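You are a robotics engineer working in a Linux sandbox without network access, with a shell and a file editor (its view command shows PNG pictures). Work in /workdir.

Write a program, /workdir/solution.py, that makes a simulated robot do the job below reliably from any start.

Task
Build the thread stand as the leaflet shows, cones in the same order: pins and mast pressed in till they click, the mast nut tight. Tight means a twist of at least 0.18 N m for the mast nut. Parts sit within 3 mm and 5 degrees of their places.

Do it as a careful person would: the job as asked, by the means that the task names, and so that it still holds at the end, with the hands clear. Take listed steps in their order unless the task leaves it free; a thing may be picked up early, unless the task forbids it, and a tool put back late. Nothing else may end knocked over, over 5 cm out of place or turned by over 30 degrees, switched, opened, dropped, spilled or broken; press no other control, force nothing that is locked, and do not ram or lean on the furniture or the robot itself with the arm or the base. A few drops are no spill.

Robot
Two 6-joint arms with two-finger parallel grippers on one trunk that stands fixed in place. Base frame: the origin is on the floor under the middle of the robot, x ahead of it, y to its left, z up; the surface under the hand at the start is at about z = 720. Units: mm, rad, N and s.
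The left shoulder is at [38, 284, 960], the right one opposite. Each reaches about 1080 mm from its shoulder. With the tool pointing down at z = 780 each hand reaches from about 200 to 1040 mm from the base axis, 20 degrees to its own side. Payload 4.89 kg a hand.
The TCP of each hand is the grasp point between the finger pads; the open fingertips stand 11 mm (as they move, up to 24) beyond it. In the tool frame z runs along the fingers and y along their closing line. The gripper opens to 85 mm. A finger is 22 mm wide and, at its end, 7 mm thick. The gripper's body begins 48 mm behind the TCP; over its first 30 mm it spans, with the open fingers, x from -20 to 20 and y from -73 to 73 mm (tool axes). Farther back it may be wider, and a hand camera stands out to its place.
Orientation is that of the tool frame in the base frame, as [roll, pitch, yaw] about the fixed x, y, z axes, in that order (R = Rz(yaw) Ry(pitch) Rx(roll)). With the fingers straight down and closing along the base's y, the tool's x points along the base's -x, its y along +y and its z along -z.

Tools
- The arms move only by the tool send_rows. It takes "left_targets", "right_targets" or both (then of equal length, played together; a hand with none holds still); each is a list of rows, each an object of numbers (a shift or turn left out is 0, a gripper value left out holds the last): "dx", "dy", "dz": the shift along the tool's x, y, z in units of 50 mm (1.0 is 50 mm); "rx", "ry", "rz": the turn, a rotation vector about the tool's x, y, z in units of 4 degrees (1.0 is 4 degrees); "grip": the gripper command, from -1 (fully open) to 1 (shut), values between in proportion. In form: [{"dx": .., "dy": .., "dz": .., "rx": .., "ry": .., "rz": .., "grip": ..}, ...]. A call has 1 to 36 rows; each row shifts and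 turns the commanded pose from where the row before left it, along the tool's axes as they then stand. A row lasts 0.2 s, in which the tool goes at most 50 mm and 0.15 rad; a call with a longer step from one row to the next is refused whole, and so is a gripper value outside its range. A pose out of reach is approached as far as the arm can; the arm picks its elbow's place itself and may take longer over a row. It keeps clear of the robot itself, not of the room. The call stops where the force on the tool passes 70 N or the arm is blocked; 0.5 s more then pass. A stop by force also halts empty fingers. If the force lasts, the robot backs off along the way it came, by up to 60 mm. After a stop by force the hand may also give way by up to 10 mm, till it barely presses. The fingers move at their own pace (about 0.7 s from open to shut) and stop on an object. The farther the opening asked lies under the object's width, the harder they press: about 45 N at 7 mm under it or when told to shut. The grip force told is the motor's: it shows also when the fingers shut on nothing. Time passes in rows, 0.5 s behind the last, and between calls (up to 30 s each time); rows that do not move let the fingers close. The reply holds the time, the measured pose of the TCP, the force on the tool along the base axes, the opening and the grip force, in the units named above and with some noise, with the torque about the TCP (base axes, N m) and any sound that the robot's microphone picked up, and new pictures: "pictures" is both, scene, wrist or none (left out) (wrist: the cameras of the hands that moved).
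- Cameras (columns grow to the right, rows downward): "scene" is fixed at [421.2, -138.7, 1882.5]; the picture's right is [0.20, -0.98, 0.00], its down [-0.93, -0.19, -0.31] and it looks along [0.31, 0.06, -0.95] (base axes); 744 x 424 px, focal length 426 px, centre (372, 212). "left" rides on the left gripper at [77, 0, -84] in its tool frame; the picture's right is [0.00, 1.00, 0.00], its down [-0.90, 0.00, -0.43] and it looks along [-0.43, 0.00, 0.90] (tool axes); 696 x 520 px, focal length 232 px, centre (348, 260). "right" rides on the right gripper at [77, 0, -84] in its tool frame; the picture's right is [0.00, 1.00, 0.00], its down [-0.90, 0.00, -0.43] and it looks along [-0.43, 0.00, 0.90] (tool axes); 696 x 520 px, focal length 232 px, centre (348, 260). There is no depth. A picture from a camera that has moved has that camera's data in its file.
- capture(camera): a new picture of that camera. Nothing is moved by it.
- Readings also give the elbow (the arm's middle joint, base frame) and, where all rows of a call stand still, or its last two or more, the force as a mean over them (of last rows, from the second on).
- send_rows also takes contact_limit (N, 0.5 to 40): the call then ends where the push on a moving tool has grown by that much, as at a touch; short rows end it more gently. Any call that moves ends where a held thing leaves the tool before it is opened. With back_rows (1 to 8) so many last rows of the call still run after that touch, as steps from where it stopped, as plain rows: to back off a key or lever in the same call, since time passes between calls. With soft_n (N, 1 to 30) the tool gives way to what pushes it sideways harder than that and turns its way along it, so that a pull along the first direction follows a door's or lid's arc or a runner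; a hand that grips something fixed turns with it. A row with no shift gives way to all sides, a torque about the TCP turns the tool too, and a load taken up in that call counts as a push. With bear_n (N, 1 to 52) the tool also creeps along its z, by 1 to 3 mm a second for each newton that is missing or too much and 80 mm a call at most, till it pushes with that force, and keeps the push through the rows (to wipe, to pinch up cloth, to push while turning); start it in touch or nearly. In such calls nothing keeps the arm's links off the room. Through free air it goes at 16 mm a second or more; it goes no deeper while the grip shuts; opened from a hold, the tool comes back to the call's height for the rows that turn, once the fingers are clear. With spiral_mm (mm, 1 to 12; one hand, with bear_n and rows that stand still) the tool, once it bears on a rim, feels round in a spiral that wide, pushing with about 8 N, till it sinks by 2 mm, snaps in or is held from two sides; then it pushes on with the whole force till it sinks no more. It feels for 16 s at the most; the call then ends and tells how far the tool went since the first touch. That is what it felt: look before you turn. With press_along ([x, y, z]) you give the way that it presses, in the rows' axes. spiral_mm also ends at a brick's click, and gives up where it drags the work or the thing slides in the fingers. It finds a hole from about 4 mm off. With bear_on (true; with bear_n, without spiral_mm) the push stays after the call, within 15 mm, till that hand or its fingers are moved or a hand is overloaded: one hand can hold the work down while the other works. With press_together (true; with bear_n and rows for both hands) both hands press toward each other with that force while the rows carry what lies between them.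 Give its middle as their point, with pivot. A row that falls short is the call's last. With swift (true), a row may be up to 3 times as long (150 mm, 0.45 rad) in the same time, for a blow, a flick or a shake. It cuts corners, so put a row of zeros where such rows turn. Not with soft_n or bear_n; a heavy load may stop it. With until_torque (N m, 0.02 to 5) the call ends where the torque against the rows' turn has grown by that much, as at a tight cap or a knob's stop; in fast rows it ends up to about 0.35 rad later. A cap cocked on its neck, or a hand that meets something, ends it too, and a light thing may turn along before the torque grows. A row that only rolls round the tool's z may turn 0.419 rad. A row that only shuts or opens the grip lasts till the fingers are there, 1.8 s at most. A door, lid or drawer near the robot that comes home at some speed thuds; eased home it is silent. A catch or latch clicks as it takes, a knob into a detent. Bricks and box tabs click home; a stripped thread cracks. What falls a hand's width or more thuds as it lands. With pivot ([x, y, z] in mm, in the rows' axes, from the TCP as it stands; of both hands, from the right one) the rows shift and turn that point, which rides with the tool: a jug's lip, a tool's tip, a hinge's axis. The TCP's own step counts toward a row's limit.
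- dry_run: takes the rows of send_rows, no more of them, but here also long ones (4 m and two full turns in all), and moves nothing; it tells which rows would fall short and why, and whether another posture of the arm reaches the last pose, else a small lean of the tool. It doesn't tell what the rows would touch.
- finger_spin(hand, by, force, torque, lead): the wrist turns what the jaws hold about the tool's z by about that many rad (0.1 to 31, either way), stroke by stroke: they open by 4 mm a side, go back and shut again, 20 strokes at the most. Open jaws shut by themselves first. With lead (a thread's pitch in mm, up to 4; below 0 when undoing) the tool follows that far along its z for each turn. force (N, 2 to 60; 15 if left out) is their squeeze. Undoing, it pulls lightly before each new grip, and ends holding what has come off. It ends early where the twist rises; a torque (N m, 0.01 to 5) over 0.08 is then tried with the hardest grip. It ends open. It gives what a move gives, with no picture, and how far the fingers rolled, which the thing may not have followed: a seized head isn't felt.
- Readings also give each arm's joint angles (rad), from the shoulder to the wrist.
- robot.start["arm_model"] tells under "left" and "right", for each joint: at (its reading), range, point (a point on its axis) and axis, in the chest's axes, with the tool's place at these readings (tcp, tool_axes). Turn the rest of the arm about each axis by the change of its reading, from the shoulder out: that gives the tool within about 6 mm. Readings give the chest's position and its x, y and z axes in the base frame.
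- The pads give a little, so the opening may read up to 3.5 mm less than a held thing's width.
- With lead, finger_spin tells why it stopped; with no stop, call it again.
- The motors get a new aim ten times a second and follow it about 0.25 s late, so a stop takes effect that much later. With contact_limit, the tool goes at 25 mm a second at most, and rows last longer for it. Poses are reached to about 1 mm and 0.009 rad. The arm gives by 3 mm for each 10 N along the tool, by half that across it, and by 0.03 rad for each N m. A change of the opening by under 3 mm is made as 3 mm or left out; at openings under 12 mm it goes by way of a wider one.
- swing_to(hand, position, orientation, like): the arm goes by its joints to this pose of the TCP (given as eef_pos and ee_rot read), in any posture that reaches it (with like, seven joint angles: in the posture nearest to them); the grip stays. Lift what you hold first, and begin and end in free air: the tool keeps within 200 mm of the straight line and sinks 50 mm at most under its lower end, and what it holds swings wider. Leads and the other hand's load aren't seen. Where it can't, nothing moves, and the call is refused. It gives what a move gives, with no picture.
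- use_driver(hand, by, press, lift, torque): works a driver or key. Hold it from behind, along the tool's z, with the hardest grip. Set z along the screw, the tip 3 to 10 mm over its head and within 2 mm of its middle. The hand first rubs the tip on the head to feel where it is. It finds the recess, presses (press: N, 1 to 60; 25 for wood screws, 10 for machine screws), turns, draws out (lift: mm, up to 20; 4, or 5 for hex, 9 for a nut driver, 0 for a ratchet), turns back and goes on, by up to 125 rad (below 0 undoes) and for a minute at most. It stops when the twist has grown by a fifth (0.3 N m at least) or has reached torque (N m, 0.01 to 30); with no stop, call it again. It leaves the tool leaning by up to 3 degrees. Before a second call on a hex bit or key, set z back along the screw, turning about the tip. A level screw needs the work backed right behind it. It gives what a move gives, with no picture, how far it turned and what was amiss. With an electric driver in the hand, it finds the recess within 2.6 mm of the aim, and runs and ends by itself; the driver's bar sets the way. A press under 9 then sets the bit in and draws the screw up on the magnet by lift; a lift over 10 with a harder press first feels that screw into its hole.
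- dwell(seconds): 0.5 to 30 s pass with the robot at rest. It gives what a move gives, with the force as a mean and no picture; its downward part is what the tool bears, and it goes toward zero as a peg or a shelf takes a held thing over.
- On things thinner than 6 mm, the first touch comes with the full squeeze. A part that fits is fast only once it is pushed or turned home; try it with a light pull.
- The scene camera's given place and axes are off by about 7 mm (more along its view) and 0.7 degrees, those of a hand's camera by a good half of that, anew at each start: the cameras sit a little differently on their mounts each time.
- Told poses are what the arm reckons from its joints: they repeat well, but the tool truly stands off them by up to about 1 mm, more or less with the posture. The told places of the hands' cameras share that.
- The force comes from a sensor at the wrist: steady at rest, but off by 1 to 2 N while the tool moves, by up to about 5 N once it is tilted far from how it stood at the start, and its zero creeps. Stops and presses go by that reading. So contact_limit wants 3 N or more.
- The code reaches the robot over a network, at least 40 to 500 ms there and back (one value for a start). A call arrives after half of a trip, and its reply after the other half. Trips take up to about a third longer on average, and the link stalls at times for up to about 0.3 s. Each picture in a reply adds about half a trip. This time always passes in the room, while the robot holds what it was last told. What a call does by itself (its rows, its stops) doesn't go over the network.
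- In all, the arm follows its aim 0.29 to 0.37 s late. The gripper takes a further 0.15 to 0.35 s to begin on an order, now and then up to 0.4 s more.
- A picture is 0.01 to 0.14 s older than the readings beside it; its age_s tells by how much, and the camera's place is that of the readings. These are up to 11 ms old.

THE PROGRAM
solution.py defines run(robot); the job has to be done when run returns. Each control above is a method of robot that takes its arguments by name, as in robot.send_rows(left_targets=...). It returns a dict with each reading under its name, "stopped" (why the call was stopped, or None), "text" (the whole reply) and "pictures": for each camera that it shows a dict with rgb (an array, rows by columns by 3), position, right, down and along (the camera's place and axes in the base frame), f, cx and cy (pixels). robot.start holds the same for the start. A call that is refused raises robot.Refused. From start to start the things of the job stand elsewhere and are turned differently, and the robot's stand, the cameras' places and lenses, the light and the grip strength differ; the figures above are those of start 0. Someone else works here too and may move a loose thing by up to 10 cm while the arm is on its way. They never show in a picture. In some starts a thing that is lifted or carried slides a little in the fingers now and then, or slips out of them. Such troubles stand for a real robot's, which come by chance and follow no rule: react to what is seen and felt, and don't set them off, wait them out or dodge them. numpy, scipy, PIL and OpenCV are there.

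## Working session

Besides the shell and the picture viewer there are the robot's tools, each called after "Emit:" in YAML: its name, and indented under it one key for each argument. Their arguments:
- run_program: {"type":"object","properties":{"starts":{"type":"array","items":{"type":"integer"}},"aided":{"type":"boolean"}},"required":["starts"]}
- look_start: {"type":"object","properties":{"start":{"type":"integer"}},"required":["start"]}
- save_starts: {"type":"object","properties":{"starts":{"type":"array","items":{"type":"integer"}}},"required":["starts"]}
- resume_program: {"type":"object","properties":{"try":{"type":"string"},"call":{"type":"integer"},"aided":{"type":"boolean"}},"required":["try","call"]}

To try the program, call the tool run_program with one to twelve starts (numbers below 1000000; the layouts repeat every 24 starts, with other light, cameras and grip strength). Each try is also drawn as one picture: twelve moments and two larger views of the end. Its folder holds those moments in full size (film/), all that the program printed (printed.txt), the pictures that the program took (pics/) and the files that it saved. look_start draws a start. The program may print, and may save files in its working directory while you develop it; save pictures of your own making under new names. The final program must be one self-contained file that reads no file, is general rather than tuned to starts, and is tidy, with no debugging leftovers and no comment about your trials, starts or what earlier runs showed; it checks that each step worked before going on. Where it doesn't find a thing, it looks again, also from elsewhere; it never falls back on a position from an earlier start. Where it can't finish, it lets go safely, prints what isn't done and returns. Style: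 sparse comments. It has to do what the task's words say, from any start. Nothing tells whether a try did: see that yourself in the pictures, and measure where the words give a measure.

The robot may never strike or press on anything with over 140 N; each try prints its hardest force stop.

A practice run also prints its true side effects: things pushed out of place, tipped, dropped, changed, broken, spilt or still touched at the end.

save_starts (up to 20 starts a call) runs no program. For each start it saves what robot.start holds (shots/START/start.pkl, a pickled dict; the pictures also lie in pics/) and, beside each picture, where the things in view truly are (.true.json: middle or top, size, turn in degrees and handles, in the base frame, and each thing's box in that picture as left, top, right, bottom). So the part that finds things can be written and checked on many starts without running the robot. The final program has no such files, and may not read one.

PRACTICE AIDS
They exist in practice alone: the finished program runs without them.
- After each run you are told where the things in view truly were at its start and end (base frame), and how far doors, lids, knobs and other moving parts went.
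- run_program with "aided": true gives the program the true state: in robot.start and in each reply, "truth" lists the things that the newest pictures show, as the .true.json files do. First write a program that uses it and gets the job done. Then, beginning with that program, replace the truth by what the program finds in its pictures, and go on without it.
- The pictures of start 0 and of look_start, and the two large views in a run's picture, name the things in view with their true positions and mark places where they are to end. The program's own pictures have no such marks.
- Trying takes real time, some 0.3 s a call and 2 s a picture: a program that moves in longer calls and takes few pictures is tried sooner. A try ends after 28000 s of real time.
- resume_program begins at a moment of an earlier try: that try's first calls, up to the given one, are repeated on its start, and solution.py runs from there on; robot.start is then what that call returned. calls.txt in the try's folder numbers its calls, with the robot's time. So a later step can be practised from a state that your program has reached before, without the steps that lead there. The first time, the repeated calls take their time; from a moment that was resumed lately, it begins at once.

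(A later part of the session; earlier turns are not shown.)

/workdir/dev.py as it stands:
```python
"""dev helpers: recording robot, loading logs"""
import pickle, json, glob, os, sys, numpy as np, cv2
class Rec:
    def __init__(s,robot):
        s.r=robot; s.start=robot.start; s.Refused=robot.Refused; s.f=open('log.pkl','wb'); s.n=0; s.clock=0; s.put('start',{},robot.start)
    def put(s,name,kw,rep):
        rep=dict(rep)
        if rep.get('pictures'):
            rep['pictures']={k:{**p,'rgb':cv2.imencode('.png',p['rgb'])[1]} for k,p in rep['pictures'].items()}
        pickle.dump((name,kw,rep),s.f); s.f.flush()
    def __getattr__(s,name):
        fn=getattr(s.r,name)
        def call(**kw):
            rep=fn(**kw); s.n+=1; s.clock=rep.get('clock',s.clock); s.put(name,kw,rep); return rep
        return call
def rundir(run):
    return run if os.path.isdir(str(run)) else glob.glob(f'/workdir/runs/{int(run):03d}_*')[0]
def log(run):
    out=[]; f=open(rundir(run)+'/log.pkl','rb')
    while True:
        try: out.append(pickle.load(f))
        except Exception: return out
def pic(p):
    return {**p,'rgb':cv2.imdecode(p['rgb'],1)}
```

```bash
cd /workdir; ls; cat resume.json; wc -l src/*.py solution.py
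```

```text
__pycache__
build.py
cal.pkl
cases
core.py
data.py
dev.py
e1.log
e2.log
fix_c.npy
fix_l.npy
h.py
insp.pkl
lib0.py
lib1.py
m1.py
m2.py
m3.py
m4.py
m5.py
m6.py
m7.py
mont.py
old1
old2
old3
pics
rect.py
resume.json
rp.py
rp1.log
rp2.log
runs
shots
show.py
solution.py
src
start0
t1.py
t10.py
t11.py
t12.py
t13.py
t14.py
t15.py
t16.py
t17.py
t18.py
t19.py
t2.py
t20.py
t21.py
t22.py
t23.py
t24.py
t25.py
t26.py
t27.py
t28.py
t29.py
t3.py
t30.py
t31.py
t32.py
t33.py
t34.py
t4.py
t5.py
t6.py
t7.py
t8.log
t8.py
t9.py
tmp
v
vis0.py
worlds.pkl
x_inject.py
x_resume.py
x_smoke.py
{"run":"020_start102","case":6,"parts":1}
   196 src/a_motion.py
   226 src/b_shapes.py
   278 src/c_vision.py
   168 src/d_find.py
   380 src/e_plan.py
   655 src/f_job.py
  1940 solution.py
  3843 total
```

Emit:
resume_program:
  try: "020_start102"
  call: 669
  aided: true

```text
start 102: the program ran to its end; ended at 1945 s after 363 calls; force stops 0; side effects: none; picture: runs/021_start102/film.png
truly, at the start (base frame, mm): felt pad middle [676.0, -348.0, 741.0], turned 23.0 degrees; cone holder middle [511.0, 306.0, 740.0], turned -24.0 degrees; brown thread cone middle [785.0, 311.0, 778.0], turned 68.0 degrees; felt pad middle [711.0, -431.0, 741.0], turned 23.0 degrees; cone holder middle [703.0, 412.0, 740.0], turned -28.0 degrees; blue thread cone middle [644.0, 226.0, 778.0], turned -58.0 degrees; felt pad middle [756.0, -315.0, 741.0], turned 23.0 degrees; cone holder middle [734.0, 209.0, 740.0], turned -100.0 degrees; yellow thread cone middle [1000.0, 485.0, 778.0], turned 167.0 degrees; felt pad middle [791.0, -398.0, 741.0], turned 23.0 degrees; cone holder middle [871.0, 169.0, 740.0], turned -88.0 degrees; white thread cone middle [939.0, 60.0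, 778.0], turned 163.0 degrees; thread guide middle [615.0, -61.0, 743.0], turned -107.0 degrees; spool pin middle [898.0, -269.0, 771.0], turned -3.0 degrees; spool pin middle [896.0, -314.0, 771.0], turned -3.0 degrees; spool pin middle [893.0, -359.0, 771.0], turned -3.0 degrees
truly, at the end (base frame, mm): felt pad middle [676.0, -348.0, 741.0], turned 23.0 degrees; cone holder middle [511.0, 306.0, 740.0], turned -24.0 degrees; brown thread cone middle [785.0, 311.0, 778.0], turned 68.0 degrees; felt pad middle [711.0, -431.0, 741.0], turned 23.0 degrees; cone holder middle [703.0, 412.0, 740.0], turned -28.0 degrees; blue thread cone middle [644.0, 226.0, 778.0], turned -58.0 degrees; felt pad middle [756.0, -315.0, 741.0], turned 23.0 degrees; cone holder middle [734.0, 209.0, 740.0], turned -100.0 degrees; yellow thread cone middle [1000.0, 485.0, 778.0], turned 167.0 degrees; felt pad middle [791.0, -398.0, 741.0], turned 23.0 degrees; cone holder middle [871.0, 169.0, 740.0], turned -88.0 degrees; white thread cone middle [939.0, 60.0, 778.0], turned 163.0 degrees; thread guide middle [615.0, -61.0, 743.0], turned -107.0 degrees; spool pin middle [746.0, 105.0, 771.0], turned -42.0 degrees; spool pin middle [805.0, 51.0, 725.0], turned 174.0 degrees; spool pin middle [747.0, -165.0, 771.0], turned 25.0 degrees
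stopped 1
```

```bash
cd /workdir; cat src/f_job.py
```

```text
# ---------------------------------------------------------------- the job

# Poses of the left hand, z over the table; the right hand mirrors them.
STATIONS = ((640, 430, 340, 0, 0), (620, 110, 340, 0, 0), (800, 90, 340, 0, 0), (830, 400, 340, 0, 0),
            (930, 480, 340, 2.7, -0.35), (930, 160, 340, 2.5, -0.35))
MORE_STATIONS = ((500, 200, 340, 0, 0), (740, 260, 340, 0, 0), (700, 600, 340, 0, 0), (900, 330, 340, 2.6, -0.2))
HOME = (480, 600, 370, 0, 0)
CHECK_POSES = ((0, 0, 210), (0, 0.45, 180), (1.5, 0.1, 180), (2.6, 0, 220), (-1.5, 0.1, 180), (-0.3, -0.25, 180))
BENEATH = {HOLDER: (PIN_TOP, SEATS[PIN].level), MAST: (SOCKET, 0),
           GUIDE: (MAST, SEATS[MAST].level), NUT: (GUIDE, SEATS[GUIDE].level)}
PECKS = ((0, 0), (1, 0), (-1, 0), (0, 1), (0, -1), (2, 0), (-2, 0), (1, 1), (-1, -1), (1, -1), (-1, 1), (3, 0), (-3, 0))
NUT_TORQUE = 0.3
PATIENCE, SEARCHES = 30, 4  # steps without a part being mounted, and searches in vain


class Hands:
    """Moving, looking, taking and putting down."""

    def __init__(self, robot):
        self.robot, self.bench = robot, Bench()
        self.arms = [Arm(robot, side) for side in ("left", "right")]
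        self.duds = []  # places where a part was sought or gripped in vain

    def move(self, arm, *corners, **options):
        """Returns whether the hand touched something."""
        stopped = arm.follow(*corners, **options)
        if stopped and "as much as was asked" not in stopped: note("stop", stopped[:90], arm.p, arm.force)  #DEV
        if arm.held and not arm.gripping():
            arm.wait(1)
            if not arm.gripping():
                lost, arm.held = arm.load(), None
                note("LOST", lost, lost.p, arm.width, arm.squeeze, arm.reply.get("heard"))  #DEV
                arm.jaws(arm.hold[0].width + 12)
                raise Trouble(f"the {lost} slipped out of the fingers")
        if stopped and "contact_limit" not in options:
            raise Trouble(f"the {arm.side} arm was stopped: {stopped}")
        return bool(stopped)

    def station(self, arm, pose):
        return moved(np.array(pose) * [1, arm.sign, 1, arm.sign, 1], self.bench.z * UP)

    def park(self, *arms):
        for arm in arms:
            if norm(arm.p - self.station(arm, HOME)[:3]) > 20:
                across, down, gap = self.bench.route(arm, self.station(arm, HOME), arm.width)
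                self.cross(arm, across + down, gap)

    def cross(self, arm, corners, gap, **options):
        """Follows a planned way, feeling along it if it is tight."""
        if gap < 3: note("tight route", gap, arm.q, corners[-1])  #DEV
        if gap < -8 or self.move(arm, *corners, **options, **({"contact_limit": 8} if gap < 0 else {})):
            raise Trouble(f"something is in the way of the {arm.side} arm")
        arm.aim[:3] = arm.p

    def travel(self, arm, goal, width):
        """Takes an empty hand to a place over the goal; returns the corners of the way down."""
        self.park(*[other for other in self.arms if other is not arm])
        across, down, gap = self.bench.route(arm, goal, max(width, arm.width))
        self.cross(arm, across, gap)
        if abs(width - arm.width) > 3:
            arm.jaws(width)
        return down or [goal]

    def go(self, arm, goal, width=85):
        self.move(arm, *self.travel(arm, goal, width))

    def carry(self, arm, goal):
        self.cross(arm, *self.bench.low_route(arm, goal), step=26)

    def look(self, arm):
        return View(arm.picture(), arm)

    def look_from(self, arm, q):
        self.go(arm, q)
        return self.look(arm)

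    def locate(self, thing, view):
        """Refits a thing that should be in view, or what carries it."""
        bench, thing = self.bench, thing.on or thing
        found, match = fit([view], thing, blockers=[t for t in bench.things if t.on is thing])
        note("locate", thing, found.p - thing.p, wrap(found.yaw - thing.yaw) * 100, match)  #DEV
        if thing.kind is BASE and match < 0.65:
            found = find_slab(BASE, [view], Plan(thing.p[:2], (340, 340), 4.0), thing.p[2])
            if found and mismatch(found, thing) > 6:
                bench.put(thing, found)
                raise Trouble("the base has moved")
        elif match > 0.4 and mismatch(found, thing) < 25:
            bench.put(thing, found)
        else:
            if thing.kind in PARTS:
                bench.things.remove(thing)
            raise Trouble(f"the {thing} is not where it was")

    def reach_for(self, way, width):
        """Takes the fingers down to the way's pose, as corrected by two looks at the part."""
        arm, part, before = way.arm, way.part, copy.copy(way.part)
        self.bench.failed.append(way.q)
        down = self.travel(arm, backed_off(way.q, 70), width)
        self.locate(part, self.look(arm))
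        self.move(arm, *down)
        self.locate(part, self.look(arm))
        turn = part.R @ before.R.T
        q = np.r_[part.p + turn @ (way.q[:3] - before.p), way.q[3] + np.arctan2(turn[1, 0], turn[0, 0]), way.q[4]]
        self.move(arm, backed_off(q, 55))
        arm.idle_force = arm.force
        touched = self.move(arm, q, contact_limit=6)
        note("reach", part, arm.side, q, arm.p - q[:3], touched, arm.force)  #DEV
        if norm(arm.p - q[:3]) > 4:
            self.move(arm, backed_off(q, 70))
            raise Trouble(f"the hand met something on its way to the {part}")
        if touched:
            self.relax(arm)

    def grasp(self, way):
        bench, arm, part, grip = self.bench, way.arm, way.part, way.hold[0]
        self.reach_for(way, grip.opening)
        arm.jaws(max(grip.width - grip.pinch, 0))
        arm.shut_width = arm.width
        note("grasp", part, arm.width, arm.squeeze, arm.force)  #DEV
        if not (arm.gripping() and -grip.give < arm.width - grip.width < 2.5):
            arm.jaws(grip.opening)
            self.move(arm, backed_off(arm.aim, 70))
            if part.kind in PARTS:
                bench.things.remove(part)
                self.duds.append(part.middle)
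            raise Trouble(f"the fingers did not close on the {part}")
        bench.failed.pop()

    def pick(self, way):
        arm, part = way.arm, way.part
        self.grasp(way)
        arm.held, arm.hold = as_held(part, way.hold[0], arm), way.hold
        self.bench.things.remove(part)
        self.move(arm, moved(arm.aim, UP * self.bench.rise(part)))
        arm.clicked = False

    def lower(self, arm, place):
        """Lowers the load till it touches; returns its height over the place."""
        self.move(arm, moved(arm.aim, UP * (place.p[2] - arm.load().p[2] - 2)), contact_limit=5)
        note("lower", arm.load().p - place.p, arm.force, arm.clicked)  #DEV
        return arm.load().p[2] - place.p[2]

    def push(self, arm, force):
        """Pushes down till the force has grown by that much, unless a click has been heard."""
        if not arm.clicked:
            self.move(arm, moved(arm.aim, -UP * (12 + force / 2)), step=2, contact_limit=force)
            note("push", arm.p, arm.force, arm.clicked)  #DEV

    def relax(self, arm):
        """Takes the push off the work."""
        for _ in range(3):
            push = arm.force[2] - arm.idle_force[2]
            if push < 3:
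                break
            self.move(arm, moved(arm.aim, UP * push / 2.2))
        arm.sync()

    def release(self, arm, part):
        arm.held = None
        self.relax(arm)
        arm.jaws(arm.hold[0].width + 12)
        self.move(arm, withdrawn(arm.aim, self.bench.way_out(part)))

    def put_down(self, way):
        arm, spot = way.arm, way.part
        self.carry(arm, holding(arm, spot, way.q[3], 25))
        arm.idle_force = arm.force
        self.lower(arm, spot)
        self.bench.things.append(spot)
        self.release(arm, spot)


class Stocktaker(Hands):
    """Finding out where everything is, at the start and after a mishap."""

    def __init__(self, robot):
        super().__init__(robot)
        self.base = Thing(BASE, np.zeros(3))
        self.bench.seats = [
            Thing(kind, np.array([0.0, y, SEATS[kind].level]), colour=colour * (kind is CONE), on=self.base, mounted=True)
            for kind in PARTS for y, colour in zip((0,) if kind in (MAST, GUIDE, NUT) else PLACES, CONE_ORDER)]
        self.views, self.stock = [], []  # the last survey in which all was accounted for, and what it showed
        self.strays, self.futile = [], 0  # parts found again, and searches in a row that left one missing

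    def sweep(self, arm, stations):
        return [self.look_from(arm, self.station(arm, pose)) for pose in stations]

    def survey(self, stations=STATIONS):
        return [view for arm in self.arms for view in self.sweep(arm, stations)]

    def check_camera(self, arm):
        """Surveys the arm's side and calibrates its camera on the guide."""
        z, views = self.bench.z, self.sweep(arm, STATIONS)
        table = Plan((700, 0), (250, 400), 10).level(z)
        arm.table_colour = np.median([np.median(v.sample(v.rgb, table)[v.shows(table)], 0) for v in views[:4]], 0)
        guide = find_guide(views, Plan(), z + 18) or find_guide(self.sweep(arm, MORE_STATIONS), Plan(), z + 18)
        if guide is None:
            raise Trouble("the guide was not found")
        bearing = arm.bearing(guide.p)
        spot = (arm.shoulder + heading(bearing) * min(apart(guide.p, arm.shoulder), 740))[:2]
        self.go(arm, np.r_[spot, z + 340, bearing, 0])
        close = []
        for yaw, tilt, height in CHECK_POSES:
            self.move(arm, np.r_[spot, z + height, bearing + yaw, tilt])
            close.append(self.look(arm))
        self.move(arm, np.r_[spot, z + 340, bearing, 0])
        arm.camera_fix, eyelets = calibrate(close, guide)
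        arm.table = eyelets - 28
        for view in views:
            view.refresh()
        self.views += views
        note("camera", arm.side, arm.camera_fix, arm.table)  #DEV
        dev.pickle.dump({a.side: (a.camera_fix, a.table or 720, a.table_colour) for a in self.arms}, open("cal.pkl", "wb"))  #DEV

    def missing(self):
        """The seats for which no part is known."""
        parts = [t for kind in PARTS for t in self.bench.loose(kind)] + [arm.held for arm in self.arms if arm.held]
        names, seats = [str(part) for part in parts], []
        for seat in self.bench.seats:
            if str(seat) in names:
                names.remove(str(seat))
            else:
                seats.append(seat)
        return seats

    def take_stock(self):
        """Finds the kit as it is laid out at the start."""
        bench = self.bench
        bench.z = np.mean([arm.table for arm in self.arms])
        self.find_kit(self.views)
        if self.missing() or not bench.one(LEAFLET):
            self.find_kit(self.views + self.survey(MORE_STATIONS))
        if not (bench.one(BASE) and bench.one(RACK)):
            self.views = self.survey()
            raise Trouble("the base or the rack was not found")
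        self.remember(self.views)

    def find_kit(self, views):
        bench, z, coarse, fine = self.bench, self.bench.z, Plan(cell=4.0), Plan()
        base, rack = find_slab(BASE, views, coarse, z), find_slab(RACK, views, coarse, z)
        bench.things = []
        if not (base and rack):
            return
        bench.put(self.base, base)
        bench.things += [self.base, rack] + self.rack_places(PIN, rack) + self.rack_places(MAST, rack)
        leaflet = find_leaflet(views, coarse, z, base)
        for kind in (PAD, HOLDER, CONE, NUT):
            for part in find_upright(kind, views, fine, z + 18 * (kind is PAD)):
                printed = leaflet and leaflet.distance(part.p) < 10
                twice = any(apart(t.p, part.p) < 25 for t in bench.things if t.kind in PARTS)
                if str(part) in map(str, self.missing()) and not (printed or twice):
                    bench.things.append(part)
        bench.things += pad_board(bench.all(PAD), z)
        guide = find_guide(views, fine, z + 18)
        if guide:
            guide = fit(nearest(views, guide.p), guide, (3, 2, 1.5))[0]
            bench.things += [guide, Thing(CRADLE, guide.at(0, 0, -18), guide.R)]
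            bench.things += [Thing(TRESTLE, guide.at(0, y, -18), guide.R) for y in (-82, 82)]
        bench.wall = max([t.p[0] + 45 for t in bench.things] + [leaflet.p[0] + 150 if leaflet else rack.p[0] + 200])
        bench.things += [leaflet] if leaflet else []

    @staticmethod
    def rack_places(kind, rack):
        holes = {PIN: RACK_PINS, MAST: (RACK_MAST,)}.get(kind, ())
        return [Thing(kind, rack.at(0, y, RACK_FLOOR), rack.R, on=rack) for y in holes]

    def remember(self, views):
        self.views, self.stock = views, [copy.copy(thing) for thing in self.bench.things]
        note("stock", [(str(t), t.p[:2].round()) for t in self.stock if t.kind in PARTS + (BASE,) and not t.mounted], "missing", list(map(str, self.missing())))  #DEV

    def review(self):
        """Looks the table over again, and searches for the parts that are not where they were."""
        bench, views = self.bench, self.survey()
        for thing in list(bench.things):
            if thing.kind in PARTS + (BASE, RACK) and not thing.on:
                blockers = [t for t in bench.things if t.kind in PARTS and t is not thing]
                found, match = fit(nearest(views, thing.middle), thing, blockers=blockers)
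                if thing.kind in PARTS:
                    if match < 0.25:
                        note("pruned", thing, thing.p, match)  #DEV
                        bench.things.remove(thing)
                elif match > 0.6:
                    bench.put(thing, found)
                else:
                    bench.put(thing, find_slab(thing.kind, views, Plan(cell=4.0), bench.z) or thing)
        for seat in self.missing():
            self.seek(seat, views, self.views)
        if self.missing():
            more = self.survey(MORE_STATIONS)
            for seat in self.missing():
                self.seek(seat, more, [])
        self.futile = self.futile + 1 if self.missing() else 0
        if not self.missing():
            self.remember(views)

    def berths(self, wanted):
        """The holes and posts into or onto which a part like this may have fallen."""
        bench = self.bench
        places = self.rack_places(wanted.kind, bench.one(RACK))
        if wanted.kind is bench.seats[0].kind:
            places += [Thing(s.kind, s.p, s.R, wanted.colour, s.on) for s in bench.seats if s.kind is wanted.kind]
        return [place for place in places if all(apart(place.p, t.p) > 6 for t in bench.all(wanted.kind))]

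    def seek(self, wanted, views, earlier):
        bench = self.bench
        known = [t for t in bench.things if t.kind in PARTS + (LEAFLET,)]
        gone = [t for t in self.stock if t.kind in PARTS and not any(
            k.kind is t.kind and norm(k.p - t.p) < 4 for k in known)]
        news = [view.news(old, gone, known) for view, old in itertools.zip_longest(views, earlier)]
< truncated lines 313-329 >
...     if best > 0.75:
                break
            self.duds.append(near[0].middle)
        if found:
            self.adopt(found)

    def inspect(self, thing):
        """Close views of a thing from three sides."""
        height = max(150, 0.7 * np.ptp(thing.kind.skin, axis=0).max())
        rounds = [[self.bench.vantage(arm, thing.middle, arm.bearing(thing.p) + turn, height)
                   for turn in (np.pi, 1.2, -1.2)] for arm in self.arms]
        ways = min(rounds, key=lambda ways: sum(min(way.cost, 30) for way in ways))
        return [self.look_from(way.arm, way.q) for way in ways if way.cost < np.inf]

    def adopt(self, part):
        """A part that only needs to lie on its seat may stay if it is found there."""
        for seat in self.bench.seats:
            if str(seat) == str(part) and part.kind in (PAD, HOLDER, CONE, GUIDE) and mismatch(part, seat) < 4:
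                return self.bench.fill(seat)
        self.bench.things.append(part)
        self.strays.append(part)


class Job(Stocktaker):
    def __init__(self, robot):
        super().__init__(robot)
        self.doubt = False
        self.attempts = 0  # at mounting the part in hand
        self.prepared_for = None

    def seats_for(self, kind):
        return [seat for seat in self.bench.seats if seat.kind is kind]

    # ---- mounting

    def approach(self, way):
        """Brings the load just over its seat, aiming at what it has to go on or in."""
        arm, seat, yaw = way.arm, way.part, way.q[3]
        fitting = SEATS[seat.kind]
        side = heading(yaw + np.pi / 2)
        aside = 45 * side * np.sign(side @ (arm.shoulder - seat.p)) * (seat.kind in (HOLDER, GUIDE))
        self.carry(arm, moved(holding(arm, seat, yaw, fitting.hover), aside))
        view = self.look(arm)
        self.locate(seat, view)
        place = copy.copy(seat)
        if seat.kind in BENEATH:
            kind, level = BENEATH[seat.kind]
            expected = Thing(kind, seat.p + UP * (level - fitting.level), seat.R)
            found, match = fit([view], expected, (5, 3, 2, 1.5), leeway=(3, 3, 1))
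            note("under", expected, found.p - expected.p, match)  #DEV
            if match > 0.55 and apart(found.p, expected.p) < 5:
                place.p = place.p + found.p - expected.p
        self.move(arm, holding(arm, place, yaw, fitting.hover))
        arm.idle_force = arm.force
        if not self.move(arm, holding(arm, place, yaw, fitting.entry + 5), contact_limit=5):
            arm.settle(place.p, arm.held.p)

    def peck(self, arm, seat):
        """One try at the seat; returns how high over it the load stops."""
        height = self.lower(arm, seat)
        if seat.kind in PRESSED:
            self.push(arm, 20 if height < SEATS[seat.kind].caught else 14)
        return arm.load().p[2] - seat.p[2]

    def insert(self, arm, seat):
        """Lets the load down, trying round the aim till it clicks or sinks in. It may have slid in the fingers."""
        fitting, aim, tries = SEATS[seat.kind], arm.aim.copy(), []
        for ahead, aside in PECKS:
            q = moved(aim, spin(aim[3]) @ [ahead, aside, 0] * fitting.step)
            if tries:
                self.move(arm, moved(arm.aim, UP * (aim[2] - arm.aim[2])), q)
            tries.append((self.peck(arm, seat), q))
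            if arm.clicked or seat.kind is not PIN and tries[-1][0] < fitting.caught:
                return
            aim[2] = max(aim[2], arm.p[2] + 4 + fitting.entry * (seat.kind in PRESSED))
            low, q = min(tries, key=lambda t: t[0])
            if max(height for height, _ in tries) - low > 0.7 * fitting.entry:
                if low < tries[-1][0]:
                    self.move(arm, moved(arm.aim, UP * (aim[2] - arm.aim[2])), np.r_[q[:2], aim[2:]])
                if self.peck(arm, seat) < low + 3:
                    return
        self.move(arm, moved(arm.aim, UP * (aim[2] - arm.aim[2] + 10)))
        raise Trouble(f"the {seat} stuck {tries[-1][0]:.0f} mm over its place")

    def press(self, seat):
        """Presses a pin or the mast home with shut fingertips; returns whether it is home."""
        top, ways = seat.at(0, 0, seat.kind.height), []
        for arm in self.arms:
            yaws = arm.bearing(top) + np.radians(np.arange(-180, 181, 12))
            q = np.array([np.r_[top + UP * fingertip(0), yaw, 0] for yaw in yaws])
            others = self.bench.having([t for t in self.bench.things if apart(t.p, top) > 6 or t.kind is BASE])
            cost = others.rate(arm, np.stack([q, moved(q, 20 * UP)]), 0)
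            ways.append(Way(cost.min(), arm, q=q[cost.argmin()]))
        way = cheapest(ways)
        if way.cost == np.inf:
            return False
        arm = way.arm
        self.go(arm, moved(way.q, 20 * UP), 0)
        arm.settle(top)
        arm.clicked = False
        touched = self.move(arm, moved(arm.aim, -25 * UP), contact_limit=5)
        if touched:
            self.push(arm, 36)
            self.push(arm, 12)
        home = touched and (arm.clicked or abs(arm.p[2] - way.q[2]) < 1.2)
        self.move(arm, moved(way.q, 20 * UP))
        return home

    def screw(self, arm, way, most, **options):
        """Turns the nut till the twist rises; returns how far the fingers rolled and why they stopped."""
        rolled, stopped = 0.0, None
        while not stopped and rolled < most:
            reply = arm.read(self.robot.finger_spin(hand=arm.side, by=12 * way, force=20, lead=float(way), **options))
            rolled, stopped = rolled + max(abs(reply["fingers rolled"]), 1), reply["stopped"]
            note("spin", arm.p, arm.q[3], rolled, stopped, reply.get("heard"))  #DEV
        arm.sync()
        return rolled, str(stopped)

    def tighten(self, arm):
        """Returns whether the nut ran down its whole thread and came tight; if not, it is undone."""
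        arm.held = None
        rolled, stopped = self.screw(arm, 1, 70, torque=NUT_TORQUE)
        tight = rolled > 25 and "rose to the torque" in stopped
        if not tight:
            self.screw(arm, -1, 44)
        return tight

    def mount(self, arm):
        bench, kind = self.bench, arm.held.kind
        seats = [seat for seat in self.seats_for(bench.seats[0].kind) if str(seat) == str(arm.held)]
        way = cheapest(w for seat in seats for w in bench.ways(arm, seat, [arm.hold], True))
        self.attempts += 1
        if way.cost == np.inf or self.attempts > 2:
            return self.get_rid(arm)
        seat = way.part
        bench.failed.append(way.q)
        try:
            self.approach(way)
            self.insert(arm, seat)
        except Trouble:
            if not (kind in PRESSED and arm.clicked):
                raise
        bench.failed.pop()
        home = self.tighten(arm) if kind is NUT else arm.clicked
        standing = Thing(kind, seat.p, seat.R, seat.colour, self.base)
        bench.things.append(standing)
        self.release(arm, seat)
        if kind in PRESSED:
            home = home or self.press(seat)
        elif kind is not NUT:
            bench.things.remove(standing)
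            found, match = fit([self.look(arm)], seat, (4, 2.5, 1.5))
            note("verify", seat, found.p - seat.p, wrap(found.yaw - seat.yaw) * 100, match)  #DEV
            home = match > 0.45 and apart(found.p, seat.p) < 4.5
        if not home:
            raise Trouble(f"the {seat} is not home")
        bench.things = [thing for thing in bench.things if thing is not standing]
        bench.fill(seat)

    # ---- making room and reach

    def get_rid(self, arm):
        spots = self.bench.free_spots(arm.load(), self.views)
        way = cheapest(w for spot in spots for w in self.bench.ways(arm, spot, [arm.hold], True))
        if way.cost == np.inf:
            raise Trouble(f"there is no room to put the {arm.held} down")
        self.put_down(way)

    def set_aside(self, part, later, worth=np.inf):
        """Moves a part to a free spot from which it can be taken to its seat later, if that costs less than worth."""
        later, options = later.having([t for t in later.things if t is not part]), []
        for spot in self.bench.free_spots(part, self.views):
            there = self.bench.transfer(self.arms, [part], [spot])
            if total_cost(there) < np.inf:
                onward = total_cost(later.transfer(self.arms, [spot], self.seats_for(part.kind)))
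                if onward < worth:
                    options.append((total_cost(there) + onward + 8 * needs_standing(spot), there))
        if options:
            cost, (take, give) = min(options, key=lambda option: option[0])
            note("aside", part, give.part.p, cost, take.arm.side, take.q, give.q)  #DEV
            self.pick(take)
            self.attempts = 0
            self.put_down(give)
        return bool(options)

    def make_room(self, part):
        """Moves the loose part that is most in the way of taking this one."""
        bench = self.bench
        others = [t for kind in PARTS for t in bench.loose(kind) if t is not part]
        cleared = bench.having([t for t in bench.things if t not in others])
        way = cheapest(w for arm in self.arms for w in cleared.ways(arm, part, holds_for(part.kind)))
        if way.cost == np.inf or not others:
            return False
        path = np.stack([way.q, backed_off(way.q, 70)])
        other = min(others, key=lambda t: bench.having([t]).clearance(way.arm, path, way.hold[0].opening).min())
        note("make room", other)  #DEV
        return self.set_aside(other, bench)

    def shove(self, part):
        """Pushes a part that no grip can get at out into the open."""
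        shoves = [shove for arm in self.arms for shove in self.bench.shoves(arm, part)]
        way, stroke = min(shoves, key=lambda shove: shove[0].cost, default=(Way(np.inf), None))
        note("shove", part, way.cost, way.arm and way.arm.side, way.q, stroke)  #DEV
        if way.cost == np.inf:
            return False
        arm = way.arm
        self.reach_for(way, 0)
        self.bench.things.remove(part)
        self.doubt = True
        self.move(arm, moved(arm.aim, stroke), contact_limit=8)
        clear = moved(arm.aim, -4 * unit(stroke))
        self.move(arm, clear, moved(clear, 70 * UP))
        return True

    def draw_base_near(self):
        """Slides the base a little if no hand could stand upright over the mast."""
        base, bench = self.base, self.bench
        others = [t for t in bench.things if t is not base and t.on is not base]

        def stretch(shift):
            top = base.p + shift + UP * 294
            return min(arm.links(np.r_[top, arm.bearing(top), 0])["stretch"] for arm in self.arms)

        if stretch(0) < MAX_STRETCH - 1.5:
            return False
        shifts = sorted((np.array([x, y, 0]) for x in range(-120, 1, 4) for y in range(-120, 121, 4)), key=norm)
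        shift = next((s for s in shifts
                      if stretch(s) < MAX_STRETCH - 8 and min(t.distance(base.skin + s).min() for t in others) > 6), None)
        way = cheapest(w for arm in self.arms for w in bench.ways(arm, base, holds_for(BASE)))
        note("drag", shift, way.cost)  #DEV
        if shift is None or way.cost == np.inf:
            return False
        arm = way.arm
        self.grasp(way)
        self.move(arm, moved(arm.aim, shift * (1 + 2 / norm(shift))), step=6)
        self.move(arm, arm.q)
        arm.jaws(44)
        self.move(arm, backed_off(arm.aim, 70))
        bench.put(base, base.shifted(shift))
        self.doubt = True
        return True

    def clear_ahead(self, kind):
        """Moves a part now if it would be hard to get at once the stand is built up."""
        bench = self.bench
        before = [seat for seat in bench.seats if PARTS.index(seat.kind) < PARTS.index(kind)]
        later = bench.having([t for t in bench.things if t.mounted or all(t.kind is not s.kind for s in before)] + before)
        for part in bench.loose(kind) if before else ():
            cost = total_cost(later.transfer(self.arms, [part], self.seats_for(kind)))
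            if cost > 9:
                return self.set_aside(part, later, cost - 4)
        return False

    # ---- deciding

    def next_part(self):
        bench, kind = self.bench, self.bench.seats[0].kind
        for seat in self.missing():
            if seat.kind is kind:
                raise Trouble(f"the {seat} was not found")
        if self.prepared_for is not kind:
            if self.draw_base_near() or self.clear_ahead(GUIDE) or self.clear_ahead(NUT):
                return
            self.prepared_for = kind
        parts = [part for part in bench.loose(kind) if part in self.strays][:1] or bench.loose(kind)
        take, give = bench.transfer(self.arms, parts, self.seats_for(kind))
        note("====", kind.name, take.cost, give.cost, take.arm and take.arm.side, take.q, give.q)  #DEV
        part = take.part or parts[0]
        if (take.part is None or needs_standing(part)) and self.set_aside(part, bench):
            return
        if take.part is None:
            if self.make_room(part) or self.shove(part):
                return
            bench.things.remove(part)
            self.duds.append(part.middle)
            raise Trouble(f"the {part} is out of reach")
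        self.pick(take)
        self.attempts = 0

    def step(self):
        for arm in self.arms:
            if arm.table is None:
                return self.check_camera(arm)
            if arm.held:
                return self.mount(arm)
        if not self.stock:
            self.take_stock()
        elif self.doubt:
            self.review()
        else:
            return self.next_part()
        self.doubt = False

    def build(self):
        """Works till the stand is built or nothing helps any more; returns what last went wrong."""
        idle, trouble = 0, None
        while self.bench.seats and idle < PATIENCE and self.futile < SEARCHES:
            left = len(self.bench.seats)
            try:
                self.step()
            except Trouble as caught:
                note("TROUBLE", caught)  #DEV
                trouble, self.doubt = caught, True
            if len(self.bench.seats) < left:
                idle, self.doubt = 0, False
            else:
                idle += 1
        return trouble

    def let_go(self):
        for arm in self.arms:
            try:
                if arm.held:
                    self.get_rid(arm)
                self.park(arm)
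            except Trouble as trouble:
                print(f"The {arm.side} hand could not withdraw: {trouble}.")


def run(robot):
    robot = dev.Rec(robot)  #DEV
    global REC; REC = robot  #DEV
    job = Job(robot)
    trouble = job.build()
    job.let_go()
    if job.bench.seats:
        print(f"Not finished: {trouble}. Still to mount: {', '.join(map(str, job.bench.seats))}.")
        robot.capture(camera="scene")  #DEV
```

```bash
cd /workdir; cat runs/021_start102/notes.txt | cut -c1-220 | tail -80; cat runs/021_start102/printed.txt | tail; cat x_resume.py
```

```text
0 t0 guesses pin [(array([794.,  77., 726.]), 1.54), (array([746., -85., 772.]), 1.36), (array([793.,  78., 733.]), 1.22), (array([794.,  93., 726.]), 1.04), (array([ 894., -361.,  772.]), 0.94), (array([ 899., -271.,  7
10 t1252 recognised pin [801.7  77.8 725.6] [0.03, 1.0, 0.0] 0.60 1.54 False
10 t1252 stock [('base', array([746., -30.])), ('pin', array([ 892., -406.])), ('mast', array([ 889., -455.])), ('pad', array([ 676., -349.])), ('pad', array([ 755., -316.])), ('pad', array([ 711., -432.])), ('pad', arra
10 t1252 ==== pin inf inf None None None
10 t1252 shove pin -2.46 left [809.9 142.6 747.8  -0.    0. ] [ 20.2 -40.2   0. ]
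14 t1263 locate pin [-3.8 -1.   0. ] 2.92 0.56
16 t1265 locate pin [1.5 1.1 0. ] -0.00 0.86
18 t1269 reach pin left [804.3 142.8 747.8  -0.    0. ] [-0.1 -0.6 -0.1] False [-0.2 -1.2  1.2]
58 t1328 guesses pin [(array([795.,  57., 726.]), 1.61), (array([795.,  72., 726.]), 1.31), (array([794.,  44., 733.]), 1.22), (array([746., -85., 772.]), 0.96), (array([746.,  25., 772.]), 0.84), (array([ 894., -360.,  
68 t1360 recognised pin [800.4  17.1 725.6] [0.12, 0.99, 0.0] 0.45 1.61 False
68 t1360 stock [('base', array([746., -30.])), ('pin', array([ 892., -405.])), ('mast', array([ 889., -455.])), ('pad', array([ 676., -349.])), ('pad', array([ 755., -316.])), ('pad', array([ 711., -432.])), ('pad', arra
68 t1360 ==== pin inf inf None None None
68 t1360 shove pin -2.79 right [807.9  81.7 747.8   3.    0. ] [  45.  -111.3    0. ]
73 t1381 locate pin [-5.8 -3.8  0. ] -11.95 0.61
75 t1383 locate pin [-2.  -0.1  0. ] -1.87 0.54
77 t1387 reach pin right [815.   75.  747.8   2.9   0. ] [-0.1  0.1  5.9] True [-0.5 -1.   2.8]
78 t1388 TROUBLE the hand met something on its way to the pin
117 t1450 stock [('base', array([746., -30.])), ('pin', array([ 892., -405.])), ('mast', array([ 889., -455.])), ('pad', array([ 676., -349.])), ('pad', array([ 755., -316.])), ('pad', array([ 711., -432.])), ('pad', arr
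117 t1450 ==== pin inf inf None None None
117 t1450 shove pin -1.94 right [815.   75.  747.8  -0.3   0. ] [  29.2 -116.4   -0. ]
121 t1464 locate pin [9.4 0.1 0. ] 25.32 0.57
123 t1466 locate pin [1.1 1.8 0. ] 0.02 0.59
125 t1470 reach pin right [797.8  80.4 747.8  -0.    0. ] [ 0.1  0.1 14.1] True [-0.5 -1.   1.7]
126 t1471 TROUBLE the hand met something on its way to the pin
165 t1531 stock [('base', array([746., -30.])), ('pin', array([ 892., -406.])), ('mast', array([ 889., -456.])), ('pad', array([ 676., -349.])), ('pad', array([ 755., -316.])), ('pad', array([ 711., -432.])), ('pad', arr
165 t1531 ==== pin inf inf None None None
165 t1531 shove pin -2.19 right [807.8 -49.6 746.3  -0.    0. ] [21.6 39.5  0. ]
169 t1546 locate pin [-0.7 -1.5  0. ] 0.30 0.57
171 t1547 locate pin [1.1 1.9 0. ] -0.29 0.66
173 t1552 reach pin right [808.1 -49.2 746.3  -0.    0. ] [ 0.3 -0.  -0.3] False [ 0.  -1.5  0.6]
214 t1618 guesses pin [(array([794.,  30., 733.]), 1.49), (array([794.,   2., 734.]), 1.43), (array([795.,  52., 726.]), 1.39), (array([746., -85., 772.]), 1.22), (array([ 899., -271.,  772.]), 0.81), (array([ 894., -360
224 t1651 recognised pin [796.  42. 733.] [0.08, 0.98, -0.18] 0.44 1.49 False
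224 t1651 stock [('base', array([746., -30.])), ('pin', array([ 892., -405.])), ('mast', array([ 889., -455.])), ('pad', array([ 676., -349.])), ('pad', array([ 755., -316.])), ('pad', array([ 711., -432.])), ('pad', arr
224 t1651 ==== pin inf inf None None None
224 t1651 shove pin 0.61 left [801.  -23.1 763.8  -3.2   0. ] [24.6 37.7  0. ]
229 t1670 locate pin [ 2.7 -0.6  0. ] 4.18 0.56
231 t1671 locate pin [-1.   1.1  0. ] -2.41 0.57
233 t1676 reach pin left [803.1 -22.5 763.8  -3.2   0. ] [ 0.1 -0.5  0.4] False [ 0.5 -1.   0. ]
273 t1740 guesses pin [(array([795.,  59., 726.]), 1.6), (array([795.,  59., 726.]), 1.38), (array([793.,  43., 738.]), 1.18), (array([746., -85., 772.]), 0.99), (array([ 899., -271.,  772.]), 0.78), (array([ 896., -316.
283 t1773 recognised pin [793.6  39.  738.4] [0.15, 0.94, -0.32] 0.37 1.60 False
283 t1773 stock [('base', array([746., -30.])), ('pin', array([ 891., -405.])), ('mast', array([ 889., -455.])), ('pad', array([ 676., -349.])), ('pad', array([ 755., -316.])), ('pad', array([ 711., -432.])), ('pad', arr
283 t1773 ==== pin inf inf None None None
283 t1773 aside pin [551.2 130.  725.6] 16.48 left [789.4  13.1 766.9  -1.7   0.3] [540.2 130.  746.1   0.    0. ]
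287 t1796 locate pin [2.5 0.8 0. ] 3.57 0.53
289 t1797 locate pin [-1.1  1.5  0. ] -2.46 0.65
291 t1802 reach pin left [790.6  15.3 766.9  -1.7   0.3] [-1.1 -0.4 -0.3] False [-0.6 -0.8 -0.1]
293 t1805 grasp pin 0.00 33.90 [-0.4 -0.8  0.1]
295 t1807 TROUBLE the fingers did not close on the pin
333 t1862 guesses pin [(array([794.,  23., 732.]), 1.09), (array([795.,  53., 726.]), 1.05), (array([746., -85., 772.]), 0.98), (array([794.,  59., 737.]), 0.9), (array([ 899., -271.,  772.]), 0.9), (array([ 896., -316.,
342 t1893 recognised pin [795.8  24.9 732. ] [-0.07, -0.99, 0.15] 0.47 1.09 False
352 t1920 recognised pin [792.7  23.6 725.6] [-0.16, -0.99, 0.0] 0.35 1.05 False
362 t1940 recognised pin [746.4 -85.3 771.6] [0.0, 0.0, 1.0] 0.12 0.98 True
362 t1940 stock [('base', array([746., -30.])), ('pin', array([ 892., -405.])), ('mast', array([ 889., -455.])), ('pad', array([ 676., -349.])), ('pad', array([ 755., -316.])), ('pad', array([ 711., -432.])), ('pad', arr
stopped 1
import json, pickle, glob
CFG=json.load(open('/workdir/resume.json'))
class Done(Exception): pass
def run(robot):
    global REC; robot=REC=dev.Rec(robot)
    d=f"/workdir/runs/{CFG['run']}"; c=pickle.load(open(f"/workdir/cases/{CFG['run']}.pkl",'rb'))[CFG['case']]; L=dev.log(d)
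    cal=pickle.load(open(d+'/cal.pkl','rb')); pickle.dump(cal,open('cal.pkl','wb'))
    job=Job(robot); b=job.bench; K={k.name:k for k in FLAT+PARTS+(LEAFLET,)}
    def things(ds,pool=None):
        out=[Thing(K[x['kind']],x['p'].copy(),x['R'].copy(),x['colour'],None,x['mounted']) for x in ds]
        for t,x in zip(out,ds):
            if x['on']: t.on=next(o for o in (pool or out) if o.kind.name==x['on'])
        return out
    b.z,b.wall=c['z'],c['wall']; b.things=things(c['things']); b.seats=things(c['seats'],b.things); job.base=b.one(BASE); job.stock=things(c['stock'])
    for a in job.arms: a.camera_fix,a.table,a.table_colour=cal[a.side]
    def view(i):
        side=L[i][1]['camera']; a=[a for a in job.arms if a.side==side][0]; now=a.reply
        a.read(next(L[k][2] for k in range(i-1,0,-1) if L[k][0]!='capture')); v=View(dev.pic(L[i][2]['pictures'][side]),a); a.read(now); return v
    job.views=[view(i) for i in c['earlier']]; first=[[view(i) for i in c['views']]]; survey=job.survey
    job.survey=lambda *a: first.pop() if first else survey(*a)
    job.doubt=True; job.prepared_for=b.seats[0].kind; stop=len(b.seats)-CFG.get('parts',1); step=job.step; t0=robot.start['clock']
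    def stepped():
        if len(b.seats)<=stop or REC.clock>t0+CFG.get('limit',700): raise Done
        step()
    job.step=stepped
    try: print(job.build())
    except Done: print('stopped',len(b.seats)-stop)
    job.let_go()
```

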